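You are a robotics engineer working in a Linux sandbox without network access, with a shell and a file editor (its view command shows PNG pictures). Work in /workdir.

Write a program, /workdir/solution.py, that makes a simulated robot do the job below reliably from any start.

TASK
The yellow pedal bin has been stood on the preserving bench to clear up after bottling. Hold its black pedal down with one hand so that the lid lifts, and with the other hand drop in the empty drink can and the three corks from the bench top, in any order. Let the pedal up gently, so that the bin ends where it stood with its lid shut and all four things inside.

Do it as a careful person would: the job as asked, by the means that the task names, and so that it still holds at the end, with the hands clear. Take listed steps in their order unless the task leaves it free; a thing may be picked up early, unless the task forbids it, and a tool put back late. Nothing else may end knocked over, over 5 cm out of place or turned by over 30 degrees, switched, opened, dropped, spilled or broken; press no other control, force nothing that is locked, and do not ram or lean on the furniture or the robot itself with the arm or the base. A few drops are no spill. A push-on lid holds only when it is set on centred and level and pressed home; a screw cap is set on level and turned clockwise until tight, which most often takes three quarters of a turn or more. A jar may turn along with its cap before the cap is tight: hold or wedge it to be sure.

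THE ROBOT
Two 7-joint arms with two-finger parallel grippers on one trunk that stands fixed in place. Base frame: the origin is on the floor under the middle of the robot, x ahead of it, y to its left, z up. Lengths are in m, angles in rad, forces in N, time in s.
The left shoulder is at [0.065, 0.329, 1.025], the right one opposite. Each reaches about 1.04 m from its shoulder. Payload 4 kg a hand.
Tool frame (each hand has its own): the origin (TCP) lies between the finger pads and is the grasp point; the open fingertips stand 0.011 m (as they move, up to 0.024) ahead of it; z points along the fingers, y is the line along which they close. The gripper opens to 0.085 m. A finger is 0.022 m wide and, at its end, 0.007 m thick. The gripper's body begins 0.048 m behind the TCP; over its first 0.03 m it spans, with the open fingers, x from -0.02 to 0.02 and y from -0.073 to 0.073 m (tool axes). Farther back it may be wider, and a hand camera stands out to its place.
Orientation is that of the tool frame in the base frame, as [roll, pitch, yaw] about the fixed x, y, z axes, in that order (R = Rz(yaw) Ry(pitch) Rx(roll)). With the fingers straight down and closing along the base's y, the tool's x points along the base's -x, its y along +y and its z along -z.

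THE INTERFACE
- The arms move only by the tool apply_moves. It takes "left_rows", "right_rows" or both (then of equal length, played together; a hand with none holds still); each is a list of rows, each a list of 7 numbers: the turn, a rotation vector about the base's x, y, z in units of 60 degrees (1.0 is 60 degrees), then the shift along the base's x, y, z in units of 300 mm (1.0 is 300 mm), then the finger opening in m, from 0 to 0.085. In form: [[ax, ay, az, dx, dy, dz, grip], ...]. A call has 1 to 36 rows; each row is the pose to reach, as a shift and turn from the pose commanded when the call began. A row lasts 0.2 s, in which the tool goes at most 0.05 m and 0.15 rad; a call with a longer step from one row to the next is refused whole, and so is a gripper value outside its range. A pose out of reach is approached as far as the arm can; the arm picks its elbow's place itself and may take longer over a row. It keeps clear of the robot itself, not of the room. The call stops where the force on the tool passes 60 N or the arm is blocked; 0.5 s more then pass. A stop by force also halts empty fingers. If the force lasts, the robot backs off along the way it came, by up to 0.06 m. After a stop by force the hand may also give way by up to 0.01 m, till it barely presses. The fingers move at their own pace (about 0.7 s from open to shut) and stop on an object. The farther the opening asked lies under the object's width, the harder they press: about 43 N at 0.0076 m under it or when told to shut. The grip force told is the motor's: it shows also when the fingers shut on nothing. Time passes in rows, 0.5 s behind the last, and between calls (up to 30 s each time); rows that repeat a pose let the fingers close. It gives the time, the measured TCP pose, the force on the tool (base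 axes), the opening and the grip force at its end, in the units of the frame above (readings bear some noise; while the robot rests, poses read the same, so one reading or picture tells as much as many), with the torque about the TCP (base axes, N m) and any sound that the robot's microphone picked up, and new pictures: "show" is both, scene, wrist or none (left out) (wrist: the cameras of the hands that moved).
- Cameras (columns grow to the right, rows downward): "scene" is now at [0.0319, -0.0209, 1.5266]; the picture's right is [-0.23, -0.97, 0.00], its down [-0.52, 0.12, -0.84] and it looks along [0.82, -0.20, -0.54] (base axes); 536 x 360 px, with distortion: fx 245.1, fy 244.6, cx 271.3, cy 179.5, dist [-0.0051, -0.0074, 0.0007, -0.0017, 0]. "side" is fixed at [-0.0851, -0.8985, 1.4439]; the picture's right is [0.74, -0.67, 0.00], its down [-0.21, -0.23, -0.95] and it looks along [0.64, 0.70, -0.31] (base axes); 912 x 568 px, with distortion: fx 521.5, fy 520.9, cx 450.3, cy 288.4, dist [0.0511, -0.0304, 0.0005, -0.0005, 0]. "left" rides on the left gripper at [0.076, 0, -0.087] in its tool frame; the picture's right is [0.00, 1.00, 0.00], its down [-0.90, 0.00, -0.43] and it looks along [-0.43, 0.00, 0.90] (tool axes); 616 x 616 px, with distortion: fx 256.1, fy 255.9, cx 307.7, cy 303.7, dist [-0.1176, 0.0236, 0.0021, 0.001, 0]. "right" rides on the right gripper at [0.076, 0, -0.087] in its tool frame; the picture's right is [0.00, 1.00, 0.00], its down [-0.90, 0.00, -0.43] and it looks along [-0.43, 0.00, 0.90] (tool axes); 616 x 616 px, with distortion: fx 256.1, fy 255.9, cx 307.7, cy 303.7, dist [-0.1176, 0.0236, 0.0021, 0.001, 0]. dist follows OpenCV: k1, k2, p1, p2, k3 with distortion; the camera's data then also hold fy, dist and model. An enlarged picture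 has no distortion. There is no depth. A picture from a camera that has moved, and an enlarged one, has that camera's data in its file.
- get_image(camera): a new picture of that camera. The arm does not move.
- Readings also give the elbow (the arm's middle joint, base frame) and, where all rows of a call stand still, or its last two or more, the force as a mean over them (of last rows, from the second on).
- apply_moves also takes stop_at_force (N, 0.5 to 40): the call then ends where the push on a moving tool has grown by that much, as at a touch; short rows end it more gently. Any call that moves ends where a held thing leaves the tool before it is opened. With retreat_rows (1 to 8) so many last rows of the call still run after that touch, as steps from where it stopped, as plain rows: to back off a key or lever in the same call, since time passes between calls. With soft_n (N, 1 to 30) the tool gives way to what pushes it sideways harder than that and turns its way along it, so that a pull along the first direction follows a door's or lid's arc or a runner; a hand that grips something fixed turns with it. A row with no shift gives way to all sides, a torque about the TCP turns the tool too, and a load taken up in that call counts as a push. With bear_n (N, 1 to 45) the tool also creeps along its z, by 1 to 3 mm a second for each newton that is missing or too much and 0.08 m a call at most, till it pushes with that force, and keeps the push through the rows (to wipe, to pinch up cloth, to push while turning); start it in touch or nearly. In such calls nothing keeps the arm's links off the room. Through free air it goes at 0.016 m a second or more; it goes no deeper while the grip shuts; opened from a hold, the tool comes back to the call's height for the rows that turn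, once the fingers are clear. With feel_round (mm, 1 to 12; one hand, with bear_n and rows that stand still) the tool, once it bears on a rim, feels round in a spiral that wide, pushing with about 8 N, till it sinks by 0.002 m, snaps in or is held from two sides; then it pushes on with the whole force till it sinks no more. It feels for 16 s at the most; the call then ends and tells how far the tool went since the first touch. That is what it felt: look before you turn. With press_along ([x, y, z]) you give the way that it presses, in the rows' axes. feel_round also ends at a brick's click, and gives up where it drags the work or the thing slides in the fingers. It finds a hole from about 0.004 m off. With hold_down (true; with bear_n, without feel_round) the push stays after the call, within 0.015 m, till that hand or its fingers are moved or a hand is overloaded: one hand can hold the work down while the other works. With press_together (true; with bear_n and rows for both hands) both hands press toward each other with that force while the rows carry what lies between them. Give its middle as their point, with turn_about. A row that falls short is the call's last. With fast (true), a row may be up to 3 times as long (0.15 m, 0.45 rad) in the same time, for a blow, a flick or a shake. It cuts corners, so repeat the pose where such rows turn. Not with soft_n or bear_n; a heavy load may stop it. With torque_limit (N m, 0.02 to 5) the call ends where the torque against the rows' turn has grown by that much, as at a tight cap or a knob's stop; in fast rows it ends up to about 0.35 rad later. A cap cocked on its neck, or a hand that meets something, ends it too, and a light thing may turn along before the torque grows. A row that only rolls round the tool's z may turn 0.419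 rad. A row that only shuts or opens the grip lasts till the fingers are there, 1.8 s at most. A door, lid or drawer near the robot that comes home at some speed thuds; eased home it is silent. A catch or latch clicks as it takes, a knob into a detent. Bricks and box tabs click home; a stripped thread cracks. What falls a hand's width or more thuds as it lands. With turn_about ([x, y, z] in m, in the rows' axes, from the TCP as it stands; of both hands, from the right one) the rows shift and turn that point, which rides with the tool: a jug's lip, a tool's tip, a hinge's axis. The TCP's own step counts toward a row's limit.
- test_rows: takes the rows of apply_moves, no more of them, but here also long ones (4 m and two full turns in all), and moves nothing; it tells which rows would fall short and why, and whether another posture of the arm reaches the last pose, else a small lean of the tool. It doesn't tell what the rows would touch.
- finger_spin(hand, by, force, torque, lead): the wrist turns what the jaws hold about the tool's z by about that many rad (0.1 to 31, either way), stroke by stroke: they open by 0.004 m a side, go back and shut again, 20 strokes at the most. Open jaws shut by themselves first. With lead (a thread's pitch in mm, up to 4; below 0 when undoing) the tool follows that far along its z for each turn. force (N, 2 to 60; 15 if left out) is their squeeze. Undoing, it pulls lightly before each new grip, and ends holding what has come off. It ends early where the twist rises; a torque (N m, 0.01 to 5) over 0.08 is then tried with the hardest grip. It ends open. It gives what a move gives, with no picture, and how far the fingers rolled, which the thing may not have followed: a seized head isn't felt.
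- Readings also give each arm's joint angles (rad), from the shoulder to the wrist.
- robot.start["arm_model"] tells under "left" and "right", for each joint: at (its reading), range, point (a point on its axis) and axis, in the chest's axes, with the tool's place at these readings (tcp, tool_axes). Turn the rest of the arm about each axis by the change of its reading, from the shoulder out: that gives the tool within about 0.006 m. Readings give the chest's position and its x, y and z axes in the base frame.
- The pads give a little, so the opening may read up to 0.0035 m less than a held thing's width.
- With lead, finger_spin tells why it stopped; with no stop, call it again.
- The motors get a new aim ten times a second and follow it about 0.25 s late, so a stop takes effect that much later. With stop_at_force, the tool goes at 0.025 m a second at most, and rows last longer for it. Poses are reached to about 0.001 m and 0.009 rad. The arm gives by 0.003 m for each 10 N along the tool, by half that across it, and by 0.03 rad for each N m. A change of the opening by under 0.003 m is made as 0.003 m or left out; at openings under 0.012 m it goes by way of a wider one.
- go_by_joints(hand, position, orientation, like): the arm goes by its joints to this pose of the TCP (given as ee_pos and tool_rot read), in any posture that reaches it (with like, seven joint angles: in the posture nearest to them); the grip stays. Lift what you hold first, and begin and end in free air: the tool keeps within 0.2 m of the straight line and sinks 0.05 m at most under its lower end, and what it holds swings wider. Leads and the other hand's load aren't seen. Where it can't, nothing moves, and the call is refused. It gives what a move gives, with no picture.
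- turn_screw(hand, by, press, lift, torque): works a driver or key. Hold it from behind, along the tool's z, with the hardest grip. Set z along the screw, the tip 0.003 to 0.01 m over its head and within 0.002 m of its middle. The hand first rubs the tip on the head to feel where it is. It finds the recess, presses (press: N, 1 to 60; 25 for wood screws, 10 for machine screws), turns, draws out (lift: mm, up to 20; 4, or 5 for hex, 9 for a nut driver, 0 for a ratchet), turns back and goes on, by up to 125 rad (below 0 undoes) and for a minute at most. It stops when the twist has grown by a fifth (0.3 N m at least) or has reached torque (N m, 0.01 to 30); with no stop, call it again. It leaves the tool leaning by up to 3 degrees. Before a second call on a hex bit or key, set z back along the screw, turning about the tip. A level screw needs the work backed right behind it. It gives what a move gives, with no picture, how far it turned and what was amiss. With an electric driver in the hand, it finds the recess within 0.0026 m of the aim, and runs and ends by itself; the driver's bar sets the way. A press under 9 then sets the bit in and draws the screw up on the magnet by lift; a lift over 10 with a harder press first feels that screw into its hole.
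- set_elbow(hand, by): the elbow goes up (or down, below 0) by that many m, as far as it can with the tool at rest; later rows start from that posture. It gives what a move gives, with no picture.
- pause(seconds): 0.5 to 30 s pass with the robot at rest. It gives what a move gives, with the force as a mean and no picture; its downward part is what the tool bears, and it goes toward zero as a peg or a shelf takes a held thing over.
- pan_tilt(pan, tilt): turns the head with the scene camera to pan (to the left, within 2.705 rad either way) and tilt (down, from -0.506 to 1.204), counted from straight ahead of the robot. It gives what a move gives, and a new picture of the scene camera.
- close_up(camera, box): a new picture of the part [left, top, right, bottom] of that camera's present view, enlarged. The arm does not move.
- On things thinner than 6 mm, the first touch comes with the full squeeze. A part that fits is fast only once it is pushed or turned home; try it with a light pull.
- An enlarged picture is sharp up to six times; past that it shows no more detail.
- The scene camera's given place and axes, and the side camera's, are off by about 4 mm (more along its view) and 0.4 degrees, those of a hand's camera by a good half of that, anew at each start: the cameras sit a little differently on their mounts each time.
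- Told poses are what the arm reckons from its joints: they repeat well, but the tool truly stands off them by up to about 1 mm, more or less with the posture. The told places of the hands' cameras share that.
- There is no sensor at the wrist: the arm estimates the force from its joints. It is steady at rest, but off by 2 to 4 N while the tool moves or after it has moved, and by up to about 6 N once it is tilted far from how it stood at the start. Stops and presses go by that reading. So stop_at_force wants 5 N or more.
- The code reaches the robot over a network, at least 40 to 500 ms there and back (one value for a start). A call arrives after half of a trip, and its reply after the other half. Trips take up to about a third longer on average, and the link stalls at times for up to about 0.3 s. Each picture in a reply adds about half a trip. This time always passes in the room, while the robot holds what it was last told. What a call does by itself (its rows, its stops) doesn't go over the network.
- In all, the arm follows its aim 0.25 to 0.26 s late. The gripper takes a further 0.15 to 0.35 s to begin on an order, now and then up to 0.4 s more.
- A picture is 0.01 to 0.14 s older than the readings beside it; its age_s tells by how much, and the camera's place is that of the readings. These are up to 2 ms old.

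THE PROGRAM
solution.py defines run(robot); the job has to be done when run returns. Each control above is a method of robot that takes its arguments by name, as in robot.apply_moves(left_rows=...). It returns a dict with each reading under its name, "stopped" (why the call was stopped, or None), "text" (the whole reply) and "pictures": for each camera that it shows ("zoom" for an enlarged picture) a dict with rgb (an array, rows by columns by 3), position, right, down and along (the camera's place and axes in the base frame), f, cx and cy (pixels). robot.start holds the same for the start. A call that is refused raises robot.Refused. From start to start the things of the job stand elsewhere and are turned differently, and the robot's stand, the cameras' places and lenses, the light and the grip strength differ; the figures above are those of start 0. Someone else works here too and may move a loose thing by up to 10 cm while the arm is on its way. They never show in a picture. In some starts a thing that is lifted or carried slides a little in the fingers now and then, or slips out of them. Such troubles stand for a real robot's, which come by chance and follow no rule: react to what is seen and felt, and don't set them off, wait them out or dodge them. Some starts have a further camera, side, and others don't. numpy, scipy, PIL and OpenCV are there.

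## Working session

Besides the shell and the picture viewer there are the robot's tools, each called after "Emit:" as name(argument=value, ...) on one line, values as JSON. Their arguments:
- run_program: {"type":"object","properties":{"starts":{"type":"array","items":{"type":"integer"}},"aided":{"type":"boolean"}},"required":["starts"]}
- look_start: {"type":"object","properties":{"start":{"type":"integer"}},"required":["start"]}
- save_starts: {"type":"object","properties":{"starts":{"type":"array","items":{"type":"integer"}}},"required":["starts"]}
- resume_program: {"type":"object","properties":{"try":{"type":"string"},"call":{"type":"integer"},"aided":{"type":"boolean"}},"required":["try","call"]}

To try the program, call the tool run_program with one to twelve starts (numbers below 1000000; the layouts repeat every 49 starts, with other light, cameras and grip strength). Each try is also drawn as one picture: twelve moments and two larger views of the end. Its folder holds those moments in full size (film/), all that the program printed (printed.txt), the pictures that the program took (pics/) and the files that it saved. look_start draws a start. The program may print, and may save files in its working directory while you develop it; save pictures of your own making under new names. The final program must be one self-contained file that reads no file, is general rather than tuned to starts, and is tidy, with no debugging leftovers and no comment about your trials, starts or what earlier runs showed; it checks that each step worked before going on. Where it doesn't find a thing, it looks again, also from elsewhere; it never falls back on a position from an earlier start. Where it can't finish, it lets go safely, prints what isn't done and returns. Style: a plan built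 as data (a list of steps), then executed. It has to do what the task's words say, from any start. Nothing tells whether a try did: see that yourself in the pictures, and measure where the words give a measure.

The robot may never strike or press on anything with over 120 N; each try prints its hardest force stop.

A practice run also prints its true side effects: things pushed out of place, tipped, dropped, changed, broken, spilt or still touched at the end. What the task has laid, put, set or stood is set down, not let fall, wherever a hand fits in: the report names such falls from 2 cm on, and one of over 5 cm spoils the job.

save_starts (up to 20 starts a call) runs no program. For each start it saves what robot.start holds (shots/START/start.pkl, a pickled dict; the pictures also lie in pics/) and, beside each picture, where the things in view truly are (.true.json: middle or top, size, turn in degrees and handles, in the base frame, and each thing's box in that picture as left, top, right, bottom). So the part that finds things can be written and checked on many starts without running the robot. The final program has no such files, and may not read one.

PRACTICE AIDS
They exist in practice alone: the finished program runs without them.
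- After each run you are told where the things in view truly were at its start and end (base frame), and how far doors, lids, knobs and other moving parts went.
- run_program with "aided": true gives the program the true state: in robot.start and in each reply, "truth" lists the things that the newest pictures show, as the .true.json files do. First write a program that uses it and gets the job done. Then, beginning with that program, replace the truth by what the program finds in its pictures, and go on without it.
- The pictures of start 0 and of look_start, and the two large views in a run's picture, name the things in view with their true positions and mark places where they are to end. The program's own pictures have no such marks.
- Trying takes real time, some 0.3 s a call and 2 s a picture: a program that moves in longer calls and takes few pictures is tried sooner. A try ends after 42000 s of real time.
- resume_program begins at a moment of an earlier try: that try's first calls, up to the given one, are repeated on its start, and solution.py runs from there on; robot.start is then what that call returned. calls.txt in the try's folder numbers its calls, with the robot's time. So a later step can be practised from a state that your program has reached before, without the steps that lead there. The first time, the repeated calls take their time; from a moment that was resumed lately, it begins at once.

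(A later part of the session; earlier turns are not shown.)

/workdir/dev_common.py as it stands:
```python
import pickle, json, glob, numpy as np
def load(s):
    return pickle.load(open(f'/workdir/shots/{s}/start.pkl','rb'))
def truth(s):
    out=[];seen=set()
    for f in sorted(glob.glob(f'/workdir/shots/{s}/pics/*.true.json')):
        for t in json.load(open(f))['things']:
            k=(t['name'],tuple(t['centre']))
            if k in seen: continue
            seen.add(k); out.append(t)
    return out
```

```bash
cd /workdir; cat src/p5*.py src/p6*.py
```

```text
# ---------------------------------------------------------------- choosing poses

NO_LOAD = np.zeros((0, 4))
TIP = (0.0, 0.0, 0.02)  # the middle of the shut fingertips
LOOK_BACK = 0.1         # a thing is looked at from this far behind its grasp
SQUEEZE = {"can": 0.004, "cork": 0.006}
STROKE_YIELD = 0.8     # the share of a stroke that the bin follows
WALL_TOUCH, WALL_CLEAR, WALL_SQUEEZE = 0.132, 0.168, 0.117  # the fingertips' distance from the bin's axis


@dataclass
class Choice:
    """A chosen pose, or several, with its cost."""
    poses: np.ndarray
    cost: float


@dataclass
class Space:
    """What one arm has to keep clear of."""
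    arm: Arm
    solids: list
    other_arm: np.ndarray

    def clearance(self, poses, opening, load=NO_LOAD, touching=(), low=False):
        """The least gap at each pose (below 0 if out of reach), and the reach to spare.

        The fingers may meet the solids in `touching`. With `low`, they may come close to the bench.
        """
        links, spare = self.arm.limb(poses)
        gaps, reached = np.full(spare.shape, -1.0), spare > 0
        if reached.any():
            links, places, axes = links[reached], poses[reached][:, :3], frames(poses[reached])
            hand = placed(hand_balls(opening), places, axes)
            front = placed(np.concatenate([finger_balls(opening), load]), places, axes)
            whole = np.concatenate([hand, front], 1)
            gaps[reached] = np.min([
                gap_to(self.solids, whole), gap_to(touching, hand), gap_to([*self.solids, *touching], links) - 0.015,
                gap_to([Balls(self.other_arm), TRUNK], np.concatenate([whole, links], 1)) - 0.025,
                ((whole[..., 2] - whole[..., 3]).min(1) - BENCH_Z) * (6.0 if low else 1.0)], 0)
        return gaps, spare

    def costs(self, options, opening, **details):
        """The cost of tight gaps and short reach for options [n, k, 6]; infinite where one does not fit."""
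        costs = np.full(len(options), np.inf)
        fits = (self.arm.limb(options)[1] > 0).all(1)
        gaps, spare = (values.min(1) for values in self.clearance(options[fits], opening, **details))
        tight = 2 * ramp(gaps, 0.03, 0.0) ** 2 + ramp(spare, 0.04, 0.0) ** 2
        costs[fits] = np.where(gaps > 0.004, tight, np.inf)
        return costs

    def route(self, start, goal, opening, load=NO_LOAD, bench=None):
        """Poses that lead from start to goal by clear straight legs. A load stays over the bench."""
        ends = np.array([start, goal])
        end_gaps, end_spare = self.clearance(ends, opening, load)

        def fits(poses):
            away = np.stack([travel(poses, end) for end in ends], -1)
            good = self.clearance(poses, opening, load)[0] >= np.minimum(margin, (end_gaps - 0.003 + 0.1 * away).min(-1))
            good |= (away[..., 0] < 0.04) & (end_spare[0] <= 0)
            if len(load):
                good &= bench.inset(poses[..., :3]) >= min(0.05, bench.inset(ends[:, :3]).min() - 0.015)
            return good

        def clear(firsts, lasts):
            firsts, lasts = np.broadcast_arrays(firsts, lasts)
            good = fits(between(firsts, lasts, 8)).all(-1)
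            if good.any():
                count = int(travel(firsts[good], lasts[good]).max() / 0.015) + 2
                good[good] = fits(between(firsts[good], lasts[good], count)).all(-1)
            return good

        random, count = np.random.default_rng(0), 600
        for margin in (0.035, 0.022, 0.012, 0.005):
            if clear(ends[:1], ends[1:])[0]:
                return [goal]
            nodes = start + random.uniform(-0.2, 1.2, (count, 2)).clip(0, 1).repeat(3, 1) * (goal - start)
            nodes += random.normal(size=(count, 6)) * random.uniform(0, 1, (count, 1)) * [.15, .15, .15, 25, 20, 5]
            nodes = nodes[fits(nodes)]
            nodes = nodes[np.argsort(travel(start, nodes) + travel(nodes, goal))]
            firsts, lasts = [start], [goal]
            for batch in np.array_split(nodes, len(nodes) // 30 + 1):
                reached, reaching = clear(start, batch), clear(batch, goal)
                if (reached & reaching).any():
                    return [batch[np.argmax(reached & reaching)], goal]
                firsts, lasts = firsts + list(batch[reached]), lasts + list(batch[reaching])
            pairs = np.array([(firsts[i], lasts[j]) for i, j in random.integers(0, (len(firsts), len(lasts)), (300, 2))])
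            pairs = pairs[clear(pairs[:, 0], pairs[:, 1])]
            if len(pairs):
                lengths = travel(start, pairs[:, 0]) + travel(pairs[:, 0], pairs[:, 1]) + travel(pairs[:, 1], goal)
                return [*pairs[lengths.argmin()], goal]
        raise Trouble("there is no clear way for the arm")


def travel(a, b):
    """How far the hand goes between poses, turning included."""
    return np.hypot(np.linalg.norm(a[..., :3] - b[..., :3], axis=-1),
                    0.003 * np.linalg.norm(a[..., 3:] - b[..., 3:], axis=-1))


def cheapest(options, costs):
    best = np.argmin(costs) if len(costs) else None
    return Choice(options[best], costs[best]) if best is not None and np.isfinite(costs[best]) else None


def opening_for(thing):
    return FULL_OPEN if thing.kind == "can" else 0.048 if thing.lying is None else 0.064


def grasp_options(space, thing):
    """Poses [n, 5, 6] that come in on a thing and lift it, and their costs."""
    bearing = space.arm.bearing(thing.xy)
    headings = bearing + np.arange(-100.0, 101.0, 10.0)
    if thing.lying is not None:
        headings = thing.lying + np.arange(-360.0, 361.0, 180.0 if thing.kind == "can" else 90.0)
        headings = (headings[np.abs(headings - bearing) < 110, None] + [-8, 0, 8]).ravel()
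    angles = grid(headings, np.arange(30.0, 91.0, 7.5), [0])
    pitch, (radius, length) = np.radians(angles[:, 1]), SIZES[thing.kind]
    height = radius if thing.lying is not None else length - min(0.028, 0.4 * length)
    height = np.maximum(height, 0.003 + 0.0125 * np.sin(pitch) + 0.011 * np.cos(pitch))
    grasps = aimed(at_height(thing.xy, BENCH_Z) + height[:, None] * UP, angles, (0, 0, 0.012))
    options = np.stack([backed(grasps, back) for back in (LOOK_BACK, 0.06, 0.03, 0)] + [lifted(grasps)], 1)
    costs = space.costs(options, opening_for(thing), low=True)
    return options, costs + ((angles[:, 1] - 70) / 40) ** 2 + ((angles[:, 0] - bearing) / 100) ** 2


def lifted(grasps):
    return backed(shifted(grasps, 0.03 * UP), 0.02)


def load_of(thing, grasp):
    """Spheres in the tool frame for a thing in the fingers."""
    balls = thing.balls()
    return np.c_[(balls[:, :3] - grasp[:3]) @ frames(grasp), balls[:, 3] + 0.003]


def choose_look(space, spot, opening):
    """A pose from which the hand camera sees the bench around a spot."""
    bearing = space.arm.bearing(spot)
    angles = grid(bearing + np.arange(-45.0, 46.0, 15.0), (20, 35, 50, 65, 80), [0])
    options = np.concatenate([aimed(spot, angles, (0, 0, ahead)) for ahead in (0.2, 0.26)])[:, None]
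    return cheapest(options, space.costs(options, opening) + ((options[:, 0, 4] - 70) / 40) ** 2
                    + ((options[:, 0, 3] - bearing) / 80) ** 2)


def choose_drop(space, bin_, load, opening):
    """Poses before and at the place from which a load falls into the open bin."""
    bearing = space.arm.bearing(bin_.xy)
    shifts = grid((0, 0.02, 0.04), (0, 0.025, 0.05), (0.04, 0.065, 0.09, 0.12))
    points = at_height(bin_.xy, BIN_RIM_Z) + shifts @ [level(bin_.yaw), -level(bearing), UP]
    angles = grid(bearing + np.arange(-48.0, 49.0, 12.0), np.arange(-12.0, 73.0, 12.0), [0])
    drops = aimed(points[:, None], angles, load[:, :3].mean(0)).reshape(-1, 6)
    balls = placed(load, drops[:, :3], frames(drops))
    to_rim = BIN_MOUTH - (apart(balls, bin_.xy) + balls[..., 3]).max(1)
    drops, to_rim = drops[to_rim > 0.015], to_rim[to_rim > 0.015]
    options = np.stack([shifted(drops, -0.07 * level(drops[:, 3])), drops], 1)
    return cheapest(options, space.costs(options, opening, load=load) + ramp(to_rim, 0.06, 0.0) ** 2
                    + 4 * (drops[:, 2] - BIN_RIM_Z) + ((drops[:, 3] - bearing) / 80) ** 2)


def choose_press(space, bin_, side):
    """Poses for the shut fingertips: off the pedal, over it, on it and at the end of its travel."""
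    bearing = space.arm.bearing(bin_.xy)
    inward = bearing + wrap(bin_.yaw + 180 - bearing)
    angles = grid(inward + np.arange(-80.0, 81.0, 10.0), np.arange(20.0, 71.0, 10.0), (-90, -45, 0, 45, 90))
    aside = np.repeat((-0.02, 0.0, 0.02), len(angles))
    spots = bin_.pedal_spot() + 0.008 * UP + aside[:, None] * level(bin_.yaw + 90)
    on = aimed(spots, np.tile(angles, (3, 1)), TIP)
    over = shifted(on, 0.015 * UP)
    options = np.stack([backed(over, 0.08), over, on, shifted(on, -PEDAL_TRAVEL * UP)], 1)
    outward = -OUTWARD[side] * (on[:, 3] - bearing)
    return cheapest(options, space.costs(options, 0.0, low=True) + 15 * np.abs(aside) + (on[:, 5] / 120) ** 2
                    + ((on[:, 4] - 48) / 40) ** 2 + ((outward - 30) / 60) ** 2)


def wall_poses(xy, grip, distance, turn=0.0):
    """A hand's poses by the bin's wall. Its grip is [place round the bin, z, heading, pitch, roll]."""
    points = at_height(xy, 0.0) + distance * level(grip[..., 0] + turn) + grip[..., 1:2] * UP
    return aimed(points, grip[..., 2:], TIP)


def choose_stroke(spaces, bin_, turn):
    """Each hand's grip for turning the bin between two fingertips, and how far one stroke turns; or None."""
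    axis, step = heading_of(bin_.xy), 5.0
    offsets, best = np.arange(-60.0, 61.0, step), (np.inf, None)
    for z in (1.02, 1.07, 1.12):
        grips, costs = {}, {}
        for side in SIDES:
            angles = grid(axis - OUTWARD[side] * np.arange(-10.0, 81.0, 7.5), (0, 14, 28), [0])
            places = grid(axis + 90 * OUTWARD[side] + offsets, [z])
            grip = grips[side] = np.array([[[*place, *angle] for place in places] for angle in angles])
            options = np.stack([wall_poses(bin_.xy, grip, r) for r in (WALL_TOUCH, WALL_CLEAR)], 2)
            wall = [post(bin_.xy, BIN_RADIUS - 0.01, BIN_TOP_Z)]
            cost = spaces[side].costs(options.reshape(-1, 2, 6), 0.0, touching=wall).reshape(grip.shape[:2])
            costs[side] = cost + ((grip[..., 3] - 20) / 40) ** 2
        for steps in range(2, int(np.clip(np.ceil(abs(turn) / step), 2, 9)) + 1):
            windows = {side: sliding_window_view(costs[side], steps + 1, 1).max(2) for side in SIDES}
            left, right = np.meshgrid(*(np.arange(windows[side].shape[1]) for side in SIDES), indexing="ij")
            skew = step * (left - right)  # how far the two places are from opposite, toward the robot
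            total = windows["left"].min(0)[left] + windows["right"].min(0)[right] + (skew / 20) ** 2 - 0.5 * steps
            total[(skew < 0) | (skew > 30)] = np.inf
            if total.min() < best[0]:
                firsts = dict(zip(SIDES, np.unravel_index(total.argmin(), total.shape)))
                chosen = {side: grips[side][windows[side][:, i].argmin(), i + steps * (turn < 0)]
                          for side, i in firsts.items()}
                best = total.min(), (chosen, np.sign(turn) * min(step * steps, abs(turn)))
    return best[1]


# ---------------------------------------------------------------- planning

MOVE_COST, LEFT_OUT_COST = 2.0, 12.0
CAN_LOAD = np.array([[0, 0, z, 0.041] for z in (0.004, 0.042, 0.079)])


@dataclass
class Approach:
    """One way to do the job: how far the bin is turned, which hand presses, and what is moved over first."""
    turn: float
    pedal_hand: str
    cost: float = 0.0
    moves: list = field(default_factory=list)  # hand, thing, new place


class Planner:
    """Weighs the ways to get the things that lie about into the bin."""

    def __init__(self, room, arms, parks, balky):
        self.room, self.arms, self.balky = room, arms, balky
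        self.parked = {side: arms[side].balls_in(parks[side], FULL_OPEN) for side in SIDES}

    def space(self, side, solids, other_arm=None):
        return Space(self.arms[side], solids, self.parked[OTHER[side]] if other_arm is None else other_arm)

    def best(self, turned):
        """The cheapest approach for a bin that has been turned by so much already."""
        turns = [turn for turn in np.arange(-180.0, 181.0, 15.0) if abs(turn + turned) <= 200]
        approaches = [Approach(turn, side, abs(turn) / 40 + (2.5 if turn and not turned else 0.0))
                      for turn in sorted(turns, key=abs) for side in SIDES]
        can_turn = choose_stroke({side: self.space(side, self.room.surroundings(self.room.things)
                                                   + self.room.bin.swept()) for side in SIDES}, self.room.bin, 30.0)
        best = Approach(0.0, "", np.inf)
        for approach in approaches:
            if approach.cost < best.cost and (can_turn or not approach.turn):
                self.weigh(approach, best.cost)
                best = min(best, approach, key=lambda a: a.cost)
        if not best.pedal_hand:
            raise Trouble("the pedal and the bin's mouth cannot both be reached")
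        return best

    def weigh(self, approach, limit):
        """Works out an approach's moves and its cost, as long as that stays under the limit."""
        room, pedal_hand, drop_hand = self.room, approach.pedal_hand, OTHER[approach.pedal_hand]
        turned = replace(room.bin, yaw=room.bin.yaw + approach.turn)
        opened, fixed = replace(turned, is_open=True), room.surroundings(room.things)
        sweep = [Bin(room.bin.xy, yaw).part("pedal")
                 for yaw in np.linspace(room.bin.yaw, turned.yaw, int(abs(approach.turn) / 10) + 1)]
        gaps = gap_to(fixed, np.array([np.c_[pedal.corners(), np.zeros(8)] for pedal in sweep]))
        press = choose_press(self.space(pedal_hand, fixed + turned.solids(pedal=False)), turned, pedal_hand)
        if not press or gaps.min() < min(0.012, gaps[0] - 0.003):
            approach.cost = np.inf
            return
        pressing = self.arms[pedal_hand].balls_in(press.poses[-1], 0.0)
        drop = choose_drop(self.space(drop_hand, fixed + opened.solids(), pressing), opened, CAN_LOAD, FULL_OPEN)
        approach.cost += press.cost + drop.cost if drop else np.inf
        taken = sweep + [Balls(self.arms[pedal_hand].balls_in(pose, 0.0)) for pose in press.poses]
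        standing_now = list(room.things)

        def grasp_cost(thing, others):
            if gap_to(taken, thing.balls()) < 0.015:
                return np.inf
            solids = fixed + opened.solids() + [other.solid() for other in others]
            return grasp_options(self.space(drop_hand, solids, pressing), thing)[1].min()

        costs = {}
        for thing in room.things:
            if approach.cost + sum(min(cost, MOVE_COST) for cost in costs.values()) >= limit:
                approach.cost = np.inf
                return
            costs[thing] = np.inf if thing in self.balky else grasp_cost(thing, set(room.things) - {thing})
        for thing in sorted(room.things, key=lambda t: np.linalg.norm(t.xy)):
            cost, others = costs[thing], [other for other in standing_now if other is not thing]
            if cost > MOVE_COST + 0.5 and approach.cost + MOVE_COST < limit:
                move_cost, hand, moved = self.best_move(thing, others, grasp_cost)
                if move_cost < cost:
                    cost, standing_now = move_cost, others + [moved]
                    approach.moves.append((hand, thing, moved.xy))
            approach.cost += min(cost, LEFT_OUT_COST)

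    def best_move(self, thing, others, grasp_cost):
        """The cost, the hand and the moved thing for the best place to move a thing over to."""
        room, bench = self.room, self.room.bench
        solids = room.solids(room.things) + [other.solid() for other in others]
        middle = bench.local(at_height(room.bin.xy, 0))[1]
        places = bench.point(*grid(bench.front + np.arange(0.07, 0.24, 0.04), middle + np.arange(-0.6, 0.6, 0.04)).T)
        probes = np.c_[places + 0.03 * UP, np.full(len(places), SIZES[thing.kind][0])][:, None]
        gaps = gap_to(solids + room.bin.swept(), probes)
        free = (gaps > 0.05) & (bench.inset(places) > 0.06)
        places, cheap = places[free, :2], 1.5 * apart(places[free], thing.xy) + ramp(gaps[free], 0.09, 0.03)
        picks = {side: grasp_options(self.space(side, solids), thing) for side in SIDES}
        best = (np.inf, None, None)
        for i in np.argsort(cheap):
            if MOVE_COST + cheap[i] >= best[0]:
                break
            moved = replace(thing, xy=places[i])
            cost = MOVE_COST + cheap[i] + grasp_cost(moved, others)
            for side in SIDES if cost < best[0] else ():
                pick, pick_costs = picks[side]
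                both = pick_costs + set_down_costs(self.space(side, solids), moved, pick)
                best = min(best, (cost + 0.5 * both.min(), side, moved), key=lambda move: move[0])
        return best


def set_down_costs(space, moved, picks):
    """For each way to pick a thing up, the cost of setting it down with the same pitch."""
    options, costs = grasp_options(space, moved)
    return np.where(picks[:, None, 0, 4] == options[None, :, 0, 4], costs, np.inf).min(1)
```

```bash
cd /workdir; cat src/p7*.py src/p8*.py
```

```text
# ---------------------------------------------------------------- the robot

FREE, LADEN, NEAR = 0.035, 0.025, 0.012  # metres per row
HEAD_TILT = 0.66
BENCH_TILES = [[u, v, u + 180, v + 120] for v in (65, 178) for u in (0, 178, 356)]


class Body:
    """Moves the robot in terms of poses, and keeps its latest readings."""

    def __init__(self, robot):
        self.robot, self.state = robot, dict(robot.start)
        self.arms = {side: Arm(robot.start, side) for side in SIDES}
        self.angles = {}
        self.opening = {side: FULL_OPEN for side in SIDES}

    def call(self, control, **arguments):
        try:
            reply = getattr(self.robot, control)(**arguments)
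        except self.robot.Refused as refusal:
            raise Trouble(f"{control} was refused: {refusal}") from refusal
        self.state.update(reply)
        return reply

    def read(self, side, name):
        return np.array(self.state[f"{side}_{name}"], float)

    def place(self, side):
        return self.read(side, "ee_pos")

    def pose(self, side):
        return np.r_[self.place(side), self.angles[side]]

    def balls(self, side):
        return self.arms[side].balls_at(self.read(side, "joint angles"), float(self.read(side, "finger_gap")))

    def holds(self, side):
        return self.read(side, "grip_force") > 3.0 and self.read(side, "finger_gap") > 0.012

    def play(self, shifts, turns=None, **options):
        """Plays rows of shifts and turns from the pose commanded last. Tells whether they were cut short."""
        rows = {}
        for side, shift in shifts.items():
            turn = turns[side] if turns else np.zeros_like(shift)
            grip = np.full(len(shift), self.opening[side])
            rows[f"{side}_rows"] = np.c_[turn / (np.pi / 3), shift / 0.3, grip].tolist()
        return bool(self.call("apply_moves", **rows, **options)["stopped"])

    def nudge(self, shifts, step, **options):
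        """Shifts one hand or both from where they are commanded to be, also when they press on something."""
        count = int(max(np.linalg.norm(shift) for shift in shifts.values()) / step) + 1
        shares = np.linspace(0, 1, count + 1)[1:, None]
        return self.play({side: shares * shift for side, shift in shifts.items()}, **options)

    def grip(self, side, opening):
        self.opening[side] = opening
        self.play({side: np.zeros((2, 3))})

    def follow(self, side, way, step, **options):
        """Moves a hand along poses, from where it is. Tells whether it got to the last one."""
        way = np.array([self.pose(side), *way])
        rows = np.concatenate([between(a, b, 2 + int(max(np.linalg.norm(b[:3] - a[:3]) / step,
                                                         np.linalg.norm(b[3:] - a[3:]) / (4.0 + 40 * step))))[1:]
                               for a, b in zip(way, way[1:])])
        for chunk in np.array_split(rows, -(-len(rows) // 28)):
            now = Rotation.from_euler("xyz", self.read(side, "tool_rot"))
            turns = (Rotation.from_matrix(frames(chunk)) * now.inv()).as_rotvec()
            passed = np.concatenate([[self.pose(side)], chunk])
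            stopped = self.play({side: chunk[:, :3] - self.place(side)}, {side: turns}, **options)
            now = Rotation.from_euler("xyz", self.read(side, "tool_rot"))
            misses = (np.linalg.norm(passed[:, :3] - self.place(side), axis=1)
                      + 0.1 * (Rotation.from_matrix(frames(passed)) * now.inv()).magnitude())
            arrived = misses[-1] < 0.015 and not stopped
            self.angles[side] = passed[-1 if arrived else misses.argmin(), 3:]
            if not arrived:
                return False
        return True

    def take_posture(self, side, pose):
        """Goes to a pose by the joints, into the posture in which the arm is worked."""
        self.call("go_by_joints", hand=side, position=pose[:3].tolist(),
                  orientation=Rotation.from_matrix(frames(pose)).as_euler("xyz").tolist(),
                  like=self.arms[side].posture(pose).tolist())
        self.angles[side] = pose[3:]

    def all_balls(self):
        return np.concatenate([self.balls(side) for side in SIDES])

    def hand_view(self, side):
        picture = self.call("get_image", camera=side)["pictures"][side]
        balls = self.all_balls()
        beside_camera = np.linalg.norm(balls[:, :3] - picture["position"], axis=1) < balls[:, 3] + 0.03
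        return View(picture, balls[~beside_camera], on_hand=True)

    def head_view(self, pan, boxes=(), around=None):
        """A view of the head camera, made sharp in some boxes or around a solid."""
        picture = self.call("pan_tilt", pan=float(np.radians(pan)), tilt=HEAD_TILT)["pictures"]["scene"]
        if around is not None:
            uv = View(picture, NO_LOAD).project(around.corners())
            boxes = [np.clip([uv.min(0) - 4, uv.max(0) + 4], 0, picture["rgb"].shape[1::-1]).astype(int).ravel().tolist()]
        zooms = [self.call("close_up", camera="scene", box=box)["pictures"]["zoom"] for box in boxes]
        return View(mosaic(picture, zooms) if zooms else picture, self.all_balls())


# ---------------------------------------------------------------- the steps

TRIES = 3
TURN_TOLERANCE = 4.0


class Job:
    """The steps of the job, and what is known of its state."""

    def __init__(self, robot):
        self.body, self.room = Body(robot), Room()
        self.parks = {}
        self.to_do = dict(WANTED)
        self.home, self.turned = None, 0.0   # where the bin stood, and how far it is turned from there
        self.pedal_hand, self.pedal_top = None, None
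        self.balky = []                      # things that could not be fetched with the pedal held

    # Getting about.

    def space(self, side, solids=None, without=()):
        solids = self.room.solids(without) if solids is None else solids
        return Space(self.body.arms[side], solids, self.body.balls(OTHER[side]))

    def go(self, side, pose, load=NO_LOAD, without=()):
        """Takes a hand to a pose by a clear way."""
        body = self.body
        for _ in range(TRIES):
            way = self.space(side, without=without).route(body.pose(side), pose, body.opening[side], load,
                                                          self.room.bench)
            if body.follow(side, way, LADEN if len(load) else FREE):
                return
            if len(load) and not body.holds(side):
                raise Trouble("a thing slipped out of the fingers")
        raise Trouble(f"the {side} arm did not get to where it was sent")

    def park(self, *sides):
        for side in sides or SIDES:
            if travel(self.body.pose(side), self.parks[side]) > 0.02:
                self.go(side, self.parks[side])

    def get_ready(self):
        """Draws both hands in to their shoulders, out of the head camera's way, with the elbows up."""
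        body = self.body
        bin_ = find_bin([View(body.state["pictures"]["scene"], body.all_balls())])
        ahead = heading_of(bin_.xy) if bin_ else np.degrees(body.state["head pan, tilt"][0])
        for side in SIDES:
            heading = ahead + 55.0 * OUTWARD[side]
            place = at_height(body.arms[side].shoulder, 1.14) + 0.26 * level(heading)
            self.parks[side] = np.r_[place, heading, 90.0, 0.0]
        body.nudge({side: self.parks[side][:3] - body.place(side) for side in SIDES}, FREE)
        for side in SIDES:
            body.take_posture(side, self.parks[side])
        for pan in ahead + np.array([0.0, -30.0, 30.0]):
            view = body.head_view(pan)
            self.room.bin = find_bin([view])
            self.room.bench = self.room.bin and find_bench(view, self.room.bin)
            if self.room.bench:
                return
        raise Trouble("the bin is not to be seen on the bench")

    # Looking.

    def missing(self):
        return sum(self.to_do.values()) - len(self.room.things)

    def note_bin(self, views, touched=False):
        """Measures the bin again. If someone else has moved it, that is its place from now on."""
        old = self.room.bin
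        new = find_bin(views, old)
        if new is None:
            raise Trouble("the bin is not to be seen")
        if self.home is None or not touched and apart(new.xy, old.xy) > 0.03:
            self.home, self.turned = new.xy, self.turned if self.home is not None else 0.0
        elif touched or self.turned:
            self.turned += wrap(new.yaw - old.yaw)
        self.room.bin = new

    def note_things(self, view):
        """Brings the things that a view shows up to date, and returns them."""
        found, shown = find_things(view, self.room), []
        for kind, count in self.to_do.items():
            known, new = ([thing for thing in things if thing.kind == kind] for things in (self.room.things, found))
            gaps = np.array([[apart(a.xy, b.xy) for b in new] for a in known]).reshape(len(known), len(new))
            pairs = {j: known[i] for i, j in zip(*linear_sum_assignment(np.sqrt(gaps)))
                     if gaps[i, j] < 0.15 or len(known) >= count and not view.on_hand}
            for j, thing in enumerate(new):
                if j in pairs:
                    pairs[j].xy, pairs[j].lying = thing.xy, thing.lying
                    shown.append(pairs[j])
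                elif len(known) < count:
                    known.append(thing)
                    self.room.things.append(thing)
                    shown.append(thing)
        self.room.cruet = find_cruet(view, self.room) or self.room.cruet
        return shown

    def survey(self):
        """Finds everything on the bench, looking again from elsewhere for what is missing."""
        body, room = self.body, self.room
        self.park()
        view = body.head_view(room.bench.heading + 3.0, BENCH_TILES)
        self.note_bin([view])
        room.bench = find_bench(view, room.bin) or room.bench
        room.fixtures = find_fixtures(view, room.bench)
        room.clutter, room.things = [], []
        self.note_things(view)
        room.clutter = find_clutter(view, room)
        for pan in (25.0, -25.0):
            if self.missing():
                self.note_things(body.head_view(room.bench.heading + pan, BENCH_TILES))
        self.search(SIDES, self.missing)

    def search(self, sides, unfound):
        """Passes the hand cameras over the bench as long as something is not found."""
        bench = self.room.bench
        for side in sides:
            arm = self.body.arms[side]
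            middle = bench.local(arm.shoulder)[1]
            for depth, along in grid((0.1, 0.38), (0.0, 0.25, -0.25, 0.5)):
                spot = bench.point(bench.front + depth, middle + along * OUTWARD[side])
                pose = choose_look(self.space(side), spot, self.body.opening[side])
                if unfound() and pose and bench.inset(spot) > 0:
                    self.go(side, pose.poses[0])
                    self.note_things(self.body.hand_view(side))
            self.park(side)

    def look_at_bin(self, sides, touched=False):
        bin_ = self.room.bin
        views = [self.body.head_view(heading_of(bin_.xy), around=post(bin_.xy, 0.2, BIN_TOP_Z))]
        self.note_bin(views + [self.body.hand_view(side) for side in sides], touched)

    def lid_is_up(self):
        bin_ = self.room.bin
        return mouth_shows(self.body.head_view(heading_of(bin_.xy)), bin_)

    # Handling things.

    def choose_grasp(self, side, thing, place=None):
        space = self.space(side, without=[thing])
        options, costs = grasp_options(space, thing)
        if place is not None:
            costs = costs + set_down_costs(space, replace(thing, xy=place), options)
        choice = cheapest(options, costs + 1.5 * travel(options[:, 0], self.body.pose(side)))
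        if not choice:
            raise Trouble(f"the {side} hand cannot get at a {thing.kind}")
        return choice.poses

    def find_again(self, side, thing):
        """Looks for a thing that is not where it was thought to be."""
        body, room = self.body, self.room
        pose = choose_look(self.space(side), at_height(thing.xy, BENCH_Z), body.opening[side])
        if pose:
            self.go(side, pose.poses[0], without=[thing])
            if thing in self.note_things(body.hand_view(side)):
                return
        self.park(side)
        if thing not in self.note_things(body.head_view(room.bench.heading + 3.0, BENCH_TILES)):
            room.things.remove(thing)
            raise Trouble(f"a {thing.kind} is not to be seen")

    def line_up(self, side, thing, place):
        """Brings the open fingers in line with a thing, as seen from there. Returns the grasp's poses."""
        for _ in range(2 * TRIES):
            poses, thought = self.choose_grasp(side, thing, place), replace(thing)
            self.body.opening[side] = opening_for(thing)
            self.go(side, poses[0])
            if thing not in self.note_things(self.body.hand_view(side)):
                self.find_again(side, thing)
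            elif thing.is_like(thought):
                poses = shifted(poses, at_height(thing.xy - thought.xy, 0.0))
                if self.space(side, without=[thing]).clearance(poses, opening_for(thing), low=True)[0].min() > 0:
                    return poses
        raise Trouble(f"the {side} hand could not be lined up with a {thing.kind}")

    def pick_up(self, side, thing, place=None):
        """Takes a thing off the bench. Returns the grasp, and the load in the tool frame."""
        body = self.body
        for _ in range(TRIES):
            look, high, near, grasp, lift = self.line_up(side, thing, place)
            if body.follow(side, [high, near], NEAR) and body.follow(side, [grasp], NEAR, stop_at_force=12):
                body.grip(side, 2 * SIZES[thing.kind][0] - SQUEEZE[thing.kind])
                if body.holds(side) and body.follow(side, [lift], NEAR) and body.holds(side):
                    return grasp, load_of(thing, grasp)
            body.grip(side, opening_for(thing))
            body.follow(side, [look], NEAR)
        raise Trouble(f"a {thing.kind} could not be picked up")

    def carry(self, side, thing, pose, load):
        """Carries a thing to a pose. Tells whether it is still in the fingers."""
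        try:
            self.go(side, pose, load, without=[thing])
        except Trouble:
            if self.body.holds(side):
                raise
        if not self.body.holds(side):
            thing.xy = self.body.place(side)[:2]
            self.body.grip(side, opening_for(thing))
            self.find_again(side, thing)
            return False
        return True

    def set_down(self, side, thing, grasp, load, place):
        """Sets a held thing down as it stood. Tells whether it was kept hold of until then."""
        body, space = self.body, self.space(side, without=[thing])
        options, costs = grasp_options(space, replace(thing, xy=place))
        costs = np.where(options[:, 0, 4] == grasp[4], costs + ((options[:, 0, 3] - grasp[3]) / 120) ** 2, np.inf)
        look, _, _, rest, lift = options[np.argmin(costs)]
        if not self.carry(side, thing, lift, load):
            return False
        body.follow(side, [shifted(rest, 0.02 * UP)], NEAR)
        body.follow(side, [rest], NEAR, stop_at_force=6)
        body.grip(side, opening_for(thing))
        thing.xy = place
        body.follow(side, [look], NEAR)
        if thing not in self.note_things(body.hand_view(side)):
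            self.find_again(side, thing)
        return True

    def move_over(self, side, thing, place):
        self.park(OTHER[side])
        for _ in range(TRIES):
            grasp, load = self.pick_up(side, thing, place)
            if self.set_down(side, thing, grasp, load, place):
                return
        raise Trouble(f"a {thing.kind} could not be moved over")

    def drop_in(self, side, thing):
        body = self.body
        for _ in range(TRIES):
            self.check_pedal()
            stood = thing.xy
            grasp, load = self.pick_up(side, thing)
            stood = thing.xy
            drop = choose_drop(self.space(side, without=[thing]), self.room.bin, load, opening_for(thing))
            try:
                if not drop:
                    raise Trouble(f"the {side} hand cannot get over the bin")
                if not all(self.carry(side, thing, pose, load) for pose in drop.poses):
                    continue
                self.check_pedal()
            except Trouble:
                if body.holds(side):
                    self.set_down(side, thing, grasp, load, stood)
                raise
            body.grip(side, opening_for(thing))
            print("drop:", body.state["text"].splitlines()[-1:], [l for l in body.state["text"].splitlines() if "heard" in l])
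            self.room.things.remove(thing)
            self.to_do[thing.kind] -= 1
            body.follow(side, drop.poses[:1], LADEN)
            return
        raise Trouble(f"a {thing.kind} keeps slipping")

    # Handling the bin.

    def turn_bin(self, goal):
        """Turns the bin on its place, stroke by stroke between two fingertips, to an angle from how it stood."""
        body, room = self.body, self.room
        for side in SIDES:
            body.opening[side] = 0.0
        for _ in range(30):
            if abs(goal - self.turned) < TURN_TOLERANCE:
                self.leave_bin()
                return
            solids = room.surroundings() + room.bin.swept()
            spaces = {side: Space(body.arms[side], solids, NO_LOAD) for side in SIDES}
            stroke = choose_stroke(spaces, room.bin, (goal - self.turned) / STROKE_YIELD)
            if not stroke:
                break
            grips, sweep = stroke
            for side in SIDES:
                self.go(side, wall_poses(room.bin.xy, grips[side], WALL_CLEAR))
            self.stroke(grips, sweep)
            self.look_at_bin(SIDES, touched=True)
            print("stroke", sweep, "turned", self.turned, "off", room.bin.xy - self.home)
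        self.leave_bin()
        raise Trouble("the bin could not be turned")

    def stroke(self, grips, sweep):
        body, xy = self.body, self.room.bin.xy
        homeward = np.clip(self.home - xy, -0.015, 0.015)

        def tips(distance, share):
            return {side: wall_poses(xy + share * homeward, grips[side], distance, share * sweep)[:3] for side in SIDES}

        def between_tips(first, second):
            return {side: second[side] - first[side] for side in SIDES}

        body.nudge({side: tips(WALL_SQUEEZE, 0)[side] - body.place(side) for side in SIDES}, 0.004)
        print("squeeze", [body.read(side, "wrist_force") for side in SIDES])
        arc = [between_tips(tips(WALL_SQUEEZE, 0), tips(WALL_SQUEEZE, share))
               for share in np.linspace(0, 1, int(abs(sweep) / 2.5) + 3)[1:]]
        body.play({side: np.array([shifts[side] for shifts in arc]) for side in SIDES})
        print("arc", [body.read(side, "wrist_force") for side in SIDES])
        body.nudge(between_tips(tips(WALL_SQUEEZE, 1), tips(WALL_CLEAR, 1)), 0.006)

    def leave_bin(self):
        self.park()

    def press_pedal(self, side):
        """Presses the pedal to the end of its travel, where the hand stays."""
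        body, room = self.body, self.room
        self.park(OTHER[side])
        body.opening[side] = 0.0
        for _ in range(TRIES):
            thought = room.bin.pedal_spot()
            press = choose_press(self.space(side, room.surroundings() + room.bin.solids(pedal=False)), room.bin, side)
            if not press:
                raise Trouble(f"the {side} hand cannot get at the pedal")
            self.go(side, press.poses[0])
            self.look_at_bin([side])
            if apart(room.bin.pedal_spot(), thought) > 0.02:
                continue
            off, over, _, _ = shifted(press.poses, room.bin.pedal_spot() - thought)
            body.follow(side, [over], NEAR)
            self.pedal_hand, self.pedal_top = side, over[2] - 0.012
            if body.nudge({side: -0.03 * UP}, 0.002, stop_at_force=5):
                print("touch", body.place(side), over, body.read(side, "wrist_force"))
                self.bear_down()
                if self.lid_is_up():
                    room.bin.is_open = True
                    return
            self.ease_pedal_up()
        raise Trouble("the lid does not lift")

    def bear_down(self):
        """Lowers the pedal hand in small steps until the pedal gives no more."""
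        body, side = self.body, self.pedal_hand
        for _ in range(20):
            before = body.place(side)[2]
            body.nudge({side: -0.005 * UP}, 0.0017)
            now = body.place(side)[2]
            print("press", now, body.read(side, "wrist_force"))
            if before - now < 0.0015 and now < self.pedal_top - 0.6 * PEDAL_TRAVEL:
                break
        self.pedal_bottom = now

    def check_pedal(self):
        print("pedal", self.body.place(self.pedal_hand), self.body.read(self.pedal_hand, "wrist_force"))
        if not self.lid_is_up() and abs(self.body.place(self.pedal_hand)[2] - self.pedal_bottom) > 0.004:
            raise Trouble("the pedal has come up")

    def ease_pedal_up(self):
        """Lets the pedal up so slowly that the lid settles without a thud, and takes the hand away."""
        body, side = self.body, self.pedal_hand
        if side is None:
            return
        self.park(OTHER[side])
        for _ in range(12):
            if body.place(side)[2] < self.pedal_top + 0.008:
                body.nudge({side: 0.01 * UP}, 0.0003)
                print("ease", body.place(side)[2], body.read(side, "wrist_force"), [l for l in body.state["text"].splitlines() if "heard" in l])
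        self.pedal_hand, self.room.bin.is_open = None, False
        body.follow(side, [backed(shifted(body.pose(side), 0.005 * UP), 0.08)], NEAR)
        self.park(side)
        if self.lid_is_up():
            raise Trouble("the lid has not shut")


def build_plan(job):
    """The steps that get the things that lie about into the bin."""
    approach = Planner(job.room, job.body.arms, job.parks, job.balky).best(job.turned)
    print(approach)
    drop_hand = OTHER[approach.pedal_hand]
    order = sorted(job.room.things, key=lambda thing: np.linalg.norm(thing.xy))
    return ([(job.move_over, *move) for move in approach.moves]
            + [(job.turn_bin, job.turned + approach.turn)] * bool(approach.turn)
            + [(job.press_pedal, approach.pedal_hand)]
            + [(job.drop_in, drop_hand, thing) for thing in order]
            + [(job.ease_pedal_up,)])


def execute(plan):
    """Runs steps in order, and tells whether all of them worked."""
    for step, *arguments in plan:
        try:
            print("step", step.__name__, arguments, step.__self__.body.state["time"])
            step(*arguments)
        except Trouble as trouble:
            print(f"{step.__name__}: {trouble}")
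            return False
    return True


def run(robot):
    job = Job(robot)
    if execute([(job.get_ready,)]):
        for _ in range(1):
            if not execute([(job.survey,)]) or not job.room.things:
                break
            if not execute(build_plan(job)):
                execute([(job.ease_pedal_up,)])
        execute([(job.turn_bin, 0.0), (job.park,)])
    print(job.to_do)
```

```bash
cd /workdir; ls runs; cat runs/011_start0/printed.txt | head -90; grep -h -i "stopp" runs/*/printed.txt runs/*/calls.txt | sort | uniq -c | sort -rn | head -20; cat dev/replay.py; cat dev/t_plan.py; cat dev/t_head.py; cat dev/data.py
```

```text
004_start0
005_start0
006_start19
007_start9
008_start9
009_start1
009_start22
010_start0
010_start10
010_start11
010_start12
010_start2
010_start3
010_start4
010_start5
010_start6
010_start7
010_start8
010_start9
011_start0
012_start0
013_start0
014_start0
step get_ready [] 0.0
step survey [] 20.4
Approach(turn=np.float64(0.0), pedal_hand='left', cost=np.float64(1.3587635831065887), moves=[])
step press_pedal ['left'] 22.1
   [ 17 apply_moves 38.1 stopped in row 12 (left hand): the force on the tool changed by as much as was asked; the commanded pose now lies on the row's line, as far along as the tool got [] ]
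touch [0.705 0.198 0.924] [  0.704   0.198   0.94  -49.695  40.      0.   ] [-1.7  1.9 -0.9]
press 0.9244 [-3.5  3.1  5.6]
press 0.9242 [-5.2  3.9 12.6]
press 0.9193 [-4.6  2.4 13.6]
press 0.9135 [-4.8  2.4 11.5]
   [ 22 apply_moves 44.3 None ['heard: click'] ]
press 0.9072 [-0.9  2.5 10.8]
press 0.9004 [-1.7  2.3  8.4]
press 0.8965 [0.5 1.9 9.1]
press 0.8963 [-3.7  3.4 17.1]
step drop_in ['right', Thing(kind='cork', xy=array([ 0.469, -0.042]), lying=None)] 49.0
pedal [0.705 0.197 0.896] [-3.7  3.3 17.7]
pedal [0.705 0.197 0.896] [-3.1  3.4 17.3]
   [ 37 apply_moves 81.3 None ['heard: thud'] ]
drop: ['heard: thud'] ['heard: thud']
step drop_in ['right', Thing(kind='cork', xy=array([ 0.523, -0.087]), lying=None)] 83.3
pedal [0.705 0.197 0.896] [-2.9  3.5 17.5]
drop_in: there is no clear way for the arm
step ease_pedal_up [] 115.7
ease 0.8966 [1.8 1.6 3. ] []
ease 0.908 [-2.   2.9  6.3] []
ease 0.9199 [-1.9  2.8  8.4] []
   [ 56 apply_moves 149.7 None ['heard: thud'] ]
ease 0.9248 [0.  2.3 0.1] ['heard: thud']
ease 0.9344 [-1.4  1.5 -1.1] []
ease 0.9441 [ 0.8  0.8 -0.6] []
step turn_bin [0.0] 173.1
step park [] 173.1
{'can': 1, 'cork': 2}
real 348 cpu 23 calls 61
      1    [ 17 apply_moves 38.1 stopped in row 12 (left hand): the force on the tool changed by as much as was asked; the commanded pose now lies on the row's line, as far along as the tool got [] ]
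from data import *
import traceback
class End(BaseException): pass
class Fake:
    class Refused(Exception): pass
    def __init__(s,d,upto=None):
        s.start,s.log=pickle.load(open(f'/workdir/runs/{d}/log.pkl','rb')); s.i=0; s.upto=upto or len(s.log)
    def __getattr__(s,name):
        def f(**kw):
            if s.i>=s.upto: raise End()
            n,k,out=s.log[s.i]; s.i+=1
            if n!=name: print('DIVERGED at',s.i,n,name); raise End()
            if isinstance(out,str): raise s.Refused(out)
            return out
        return f
def replay(d,upto=None):
    r=Fake(d,upto); jobs=[]; J=S.Job
    class J2(J):
        def __init__(s,*a): J.__init__(s,*a); jobs.append(s)
    S.Job=J2
    try: S.run(r)
    except End: pass
    finally: S.Job=J
    return jobs[0],r
def why(space,pose,opening,load=S.NO_LOAD):
    links,spare=space.arm.limb(pose); g=S.placed(np.concatenate([S.gripper_balls(opening),load]),pose[:3],S.frames(pose))
    out=[]
    for so in space.solids+[S.Balls(space.other_arm),S.TRUNK]:
        for nm,b in (('hand',g),('link',links)):
            d=so.distance(b[:,:3])-b[:,3]; out.append((round(float(d.min()),3),nm,int(d.argmin()),type(so).__name__,np.round(getattr(so,'centre',[0]),2).tolist()))
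    return 'spare %.3f'%spare,sorted(out)[:3]
from rooms import *
for s in eval(sys.argv[1]):
    room,arms,parks=room_of(s); t0=time.time(); pl=S.Planner(room,arms,parks,[])
    st=S.choose_stroke({h:pl.space(h,room.surroundings()+room.bin.swept()) for h in S.SIDES},room.bin,90.)
    try: a=pl.best(0.)
    except S.Trouble as e: print(s,'FAIL',e,st); continue
    print(s,room.bin.xy.round(2),round(room.bin.yaw),'turn',a.turn,a.pedal_hand,round(a.cost,1),[(h[0],t.kind,t.xy.round(2).tolist(),p.round(2).tolist()) for h,t,p in a.moves],'| stroke',st and (int(st[1]),[st[0][h].round(2).tolist()[:4] for h in S.SIDES]) if a.turn else '',round(time.time()-t0),flush=True)
from data import *
ims=[]
for s,D,st in sets():
    T=D['over'][1]; tb=tbin(T); t0=time.time()
    v=head(D,st); b=S.find_bin([v]); be=S.find_bench(v,b); room=S.Room(b,be,S.find_fixtures(v,be))
    room.things=S.find_things(v,room); room.clutter=S.find_clutter(v,room)
    print(s,'bin',(b.xy-tb.xy)*1000//1,round(S.wrap(b.yaw-tb.yaw)),'bench',round(be.heading,1),np.array([be.front,be.wall,be.end]),'fix',[f.centre[:2] for f in room.fixtures if (isinstance(f,S.Cylinder) and f.radius>.1) or (isinstance(f,S.Box) and f.half[2]<.02)],round(time.time()-t0,1))
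    TT=[t for t in D['start_truth']+T]
    def err(xy,n):
        c=[np.array(t['centre'][:2]) for t in TT if n in t['name']]
        return min(((xy-x)*1000//1 for x in c),key=np.linalg.norm) if c else None
    print('   ',[(t.kind,err(t.xy,t.kind if t.kind=='cork' else 'lemonade'),t.lying) for t in room.things])
    print('   ',[(c.centre[:2],round(c.radius,3),round(2*c.half,3)) for c in room.clutter],'cruet',[t['centre'] for t in TT if 'cruet' in t['name']][:1],'lettuce',[t['centre'] for t in TT if 'lettuce' in t['name']][:1])
    for hh in ('bleft','bright'):
        if hh in D:
            w=view(D,st,hh); bw=S.find_bin([w],b); print('   ',hh,(bw.xy-tb.xy)*1000//1,round(S.wrap(bw.yaw-tb.yaw)),[(t.kind,err(t.xy,t.kind if t.kind=='cork' else 'lemonade'),t.lying) for t in S.find_things(w,room)])
    for hh in ('gleft','gright'):
        if hh in D:
            w=view(D,st,hh); print('   ',hh,[(t.kind,err(t.xy,t.kind if t.kind=='cork' else 'lemonade'),t.lying) for t in S.find_things(w,room)])
    o=v.rgb.copy()
    for so in room.fixtures+room.clutter+[t.solid() for t in room.things]+b.solids(): cv2.polylines(o,[np.int32(v.hull(so.corners()))],True,(0,255,255),2)
    cv2.polylines(o,[np.int32(v.project(be.point(np.array([be.front,be.front,be.wall,be.wall]),np.array([.7,be.end,be.end,.7]))))],False,(255,0,255),2)
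    ims.append(cv2.resize(o[200:950],None,fx=.4,fy=.4,interpolation=cv2.INTER_AREA))
ims+= [ims[0]*0]*(-len(ims)%3)
cv2.imwrite('../view/a.png',np.vstack([np.hstack(ims[i:i+3]) for i in range(0,len(ims),3)])[...,::-1])
import pickle,sys,glob,re,importlib.util,time
sys.path.insert(0,'/workdir')
import numpy as np, cv2
np.set_printoptions(precision=3,suppress=True,linewidth=200)
import types
S=types.ModuleType('S'); sys.modules['S']=S
exec(compile(''.join(open(f).read() for f in sorted(glob.glob('/workdir/src/p*.py'))),'all.py','exec'),S.__dict__)
from dev_common import load,truth
def balls(start,rd,skip=None):
    out=[]
    for h in S.SIDES:
        b=S.Arm(start,h).balls_at(rd[h+'_joint angles'],rd[h+'_finger_gap'])
        out.append(b[:0] if h==skip else b)
    return np.concatenate(out)
def sets():
    for f in sorted(glob.glob('/workdir/runs/009_start22/saved.pkl')+glob.glob('/workdir/runs/010_*/saved.pkl'),key=lambda f:int(re.findall(r'start(\d+)',f)[0])):
        s=int(re.findall(r'start(\d+)',f)[0]); D=pickle.load(open(f,'rb'))
        yield s,D,{'arm_model':D['model'],'chest position':[0,0,1.025]}
def view(D,st,k):
    h=k[1:] if k[1:] in S.SIDES else None
    return S.View(D[k][0],balls(st,D[k][2],h),on_hand=bool(h))
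def tbin(T):
    b=[t for t in T if t['name']=='yellow recycling bin'][0]; return S.Bin(np.array(b['centre'][:2]),S.wrap(b['yaw']-90))
def head(D,st):
    return S.View(S.mosaic(D['over'][0],[D[k][0] for k in D if k[0]=='t' and k[1].isdigit()]),balls(st,D['over'][2]))
```

```bash
cd /workdir; python3 -c "
import pickle
st,log=pickle.load(open('runs/011_start0/log.pkl','rb'))
print({k:(v if k not in ('pictures','text') else '..') for k,v in log[36][2].items()})
print(log[36][2]['text'])
for i,(n,k,o) in enumerate(log): print(i+1,n,o['time'] if not isinstance(o,str) else o,len(k.get('left_rows',k.get('right_rows',[]))),end=' | ')
"; cat dev/rooms.py
```

```text
{'stopped': None, 'text': '..', 'time': 81.3, 'left_ee_pos': [0.705, 0.1972, 0.8963], 'left_tool_rot': [-3.128, -0.883, -0.881], 'left_wrist_force': [-3.2, 3.4, 17.9], 'left_mean force': [-3.35, 3.56, 17.78], 'left_moment': [-0.16, -0.29, 0.03], 'left_finger_gap': 0.0, 'left_grip_force': 33.1, 'left_joint angles': [-0.546, 0.913, -0.757, 1.662, -0.651, 0.26, 1.648], 'left_elbow': [0.338, 0.508, 1.2861], 'right_ee_pos': [0.7878, 0.0783, 1.2802], 'right_tool_rot': [3.138, -1.149, 0.487], 'right_wrist_force': [-3.3, -0.8, -1.5], 'right_mean force': [-3.25, -0.81, -1.59], 'right_moment': [-0.02, -0.42, 0.13], 'right_finger_gap': 0.0483, 'right_grip_force': 0.2, 'right_joint angles': [0.19, 0.745, -0.942, 0.82, 1.1, 0.724, -0.541], 'right_elbow': [0.338, -0.2851, 1.3371], "right joints allow a turn about the tool's z of": [3.316, -3.665], 'chest position': [-0.0006, -0.0002, 1.0248], 'chest axes': [[1.0, 0.0, 0.0005], [0.0, 1.0, 0.0001], [-0.0005, -0.0001, 1.0]], 'head pan, tilt': [0.087, 0.66], 'heard': 'thud', 'pictures': '..'}
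time: 81.3
left_ee_pos: [0.705, 0.1972, 0.8963]
left_tool_rot: [-3.128, -0.883, -0.881]
left_wrist_force: [-3.2, 3.4, 17.9]
left_mean force: [-3.35, 3.56, 17.78]
left_moment: [-0.16, -0.29, 0.03]
left_finger_gap: 0.0
left_grip_force: 33.1
left_joint angles: [-0.546, 0.913, -0.757, 1.662, -0.651, 0.26, 1.648]
left_elbow: [0.338, 0.508, 1.2861]
right_ee_pos: [0.7878, 0.0783, 1.2802]
right_tool_rot: [3.138, -1.149, 0.487]
right_wrist_force: [-3.3, -0.8, -1.5]
right_mean force: [-3.25, -0.81, -1.59]
right_moment: [-0.02, -0.42, 0.13]
right_finger_gap: 0.0483
right_grip_force: 0.2
right_joint angles: [0.19, 0.745, -0.942, 0.82, 1.1, 0.724, -0.541]
right_elbow: [0.338, -0.2851, 1.3371]
right joints allow a turn about the tool's z of: [3.316, -3.665]
chest position: [-0.0006, -0.0002, 1.0248]
chest axes: [[1.0, 0.0, 0.0005], [0.0, 1.0, 0.0001], [-0.0005, -0.0001, 1.0]]
head pan, tilt: [0.087, 0.66]
heard: thud
1 apply_moves 2.6 9 | 2 go_by_joints 11.9 0 | 3 go_by_joints 19.0 0 | 4 pan_tilt 20.4 0 | 5 pan_tilt 22.1 0 | from data import *
def room_of(s):
    d=load(s); T=truth(s); b=tbin(T); g=lambda n:[np.array(t['centre']) for t in T if t['name']==n]
    hd=45. if s%49 in(1,22) else 0.
    be=S.Bench(hd,0,0,0)
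    if g('lettuce'): off=np.array(be.local(g('lettuce')[0]))-[.55,.6]
    elif g('vinegar crock tap'): off=np.array(be.local(g('vinegar crock tap')[0]))-[.765,.38]
    else: off={1:np.array([0,0.]),22:np.array([.05,0])}.get(s%49)
    if off is None: print('no offset',s); off=np.zeros(2)
    be=S.Bench(hd,.452+off[0],1.05+off[0],-.66+off[1]); P=lambda x,y:be.point(x+off[0],y+off[1])[:2]
    xy=P(.888,.382); fx=[S.post(xy,r,.86+t) for r,t in S.CROCK_STEPS]+[S.post(P(.888-.105,.382),.032,1.06,.98)]
    fx+=[S.Box(P(.712,-.42),hd,sp,(-h,h),(.86,.86+t)) for sp,h,t in S.CRUSHER_STEPS]
    cl=[S.post(P(.56,.615),.054,.946),S.post(P(.76,.78),.08,.99),S.post(P(.545,.87),.046,1.03)]
    room=S.Room(b,be,fx,cl,[S.post(c,.033,.947) for c in g('vinegar cruet')],[S.Thing('can',c[:2]) for c in g('empty lemonade can')]+[S.Thing('cork',c[:2]) for c in g('cork')])
    arms={h:S.Arm(d,h) for h in S.SIDES}; az=S.heading_of(b.xy)
    parks={h:np.r_[S.at_height(arms[h].shoulder,1.14)+.26*S.level(az+55*S.OUTWARD[h]),az+55*S.OUTWARD[h],90,0] for h in S.SIDES}
    return room,arms,parksTraceback (most recent call last):
  File "<string>", line 6, in <module>
    for i,(n,k,o) in enumerate(log): print(i+1,n,o['time'] if not isinstance(o,str) else o,len(k.get('left_rows',k.get('right_rows',[]))),end=' | ')
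                                                 ~^^^^^^^^
KeyError: 'time'
```

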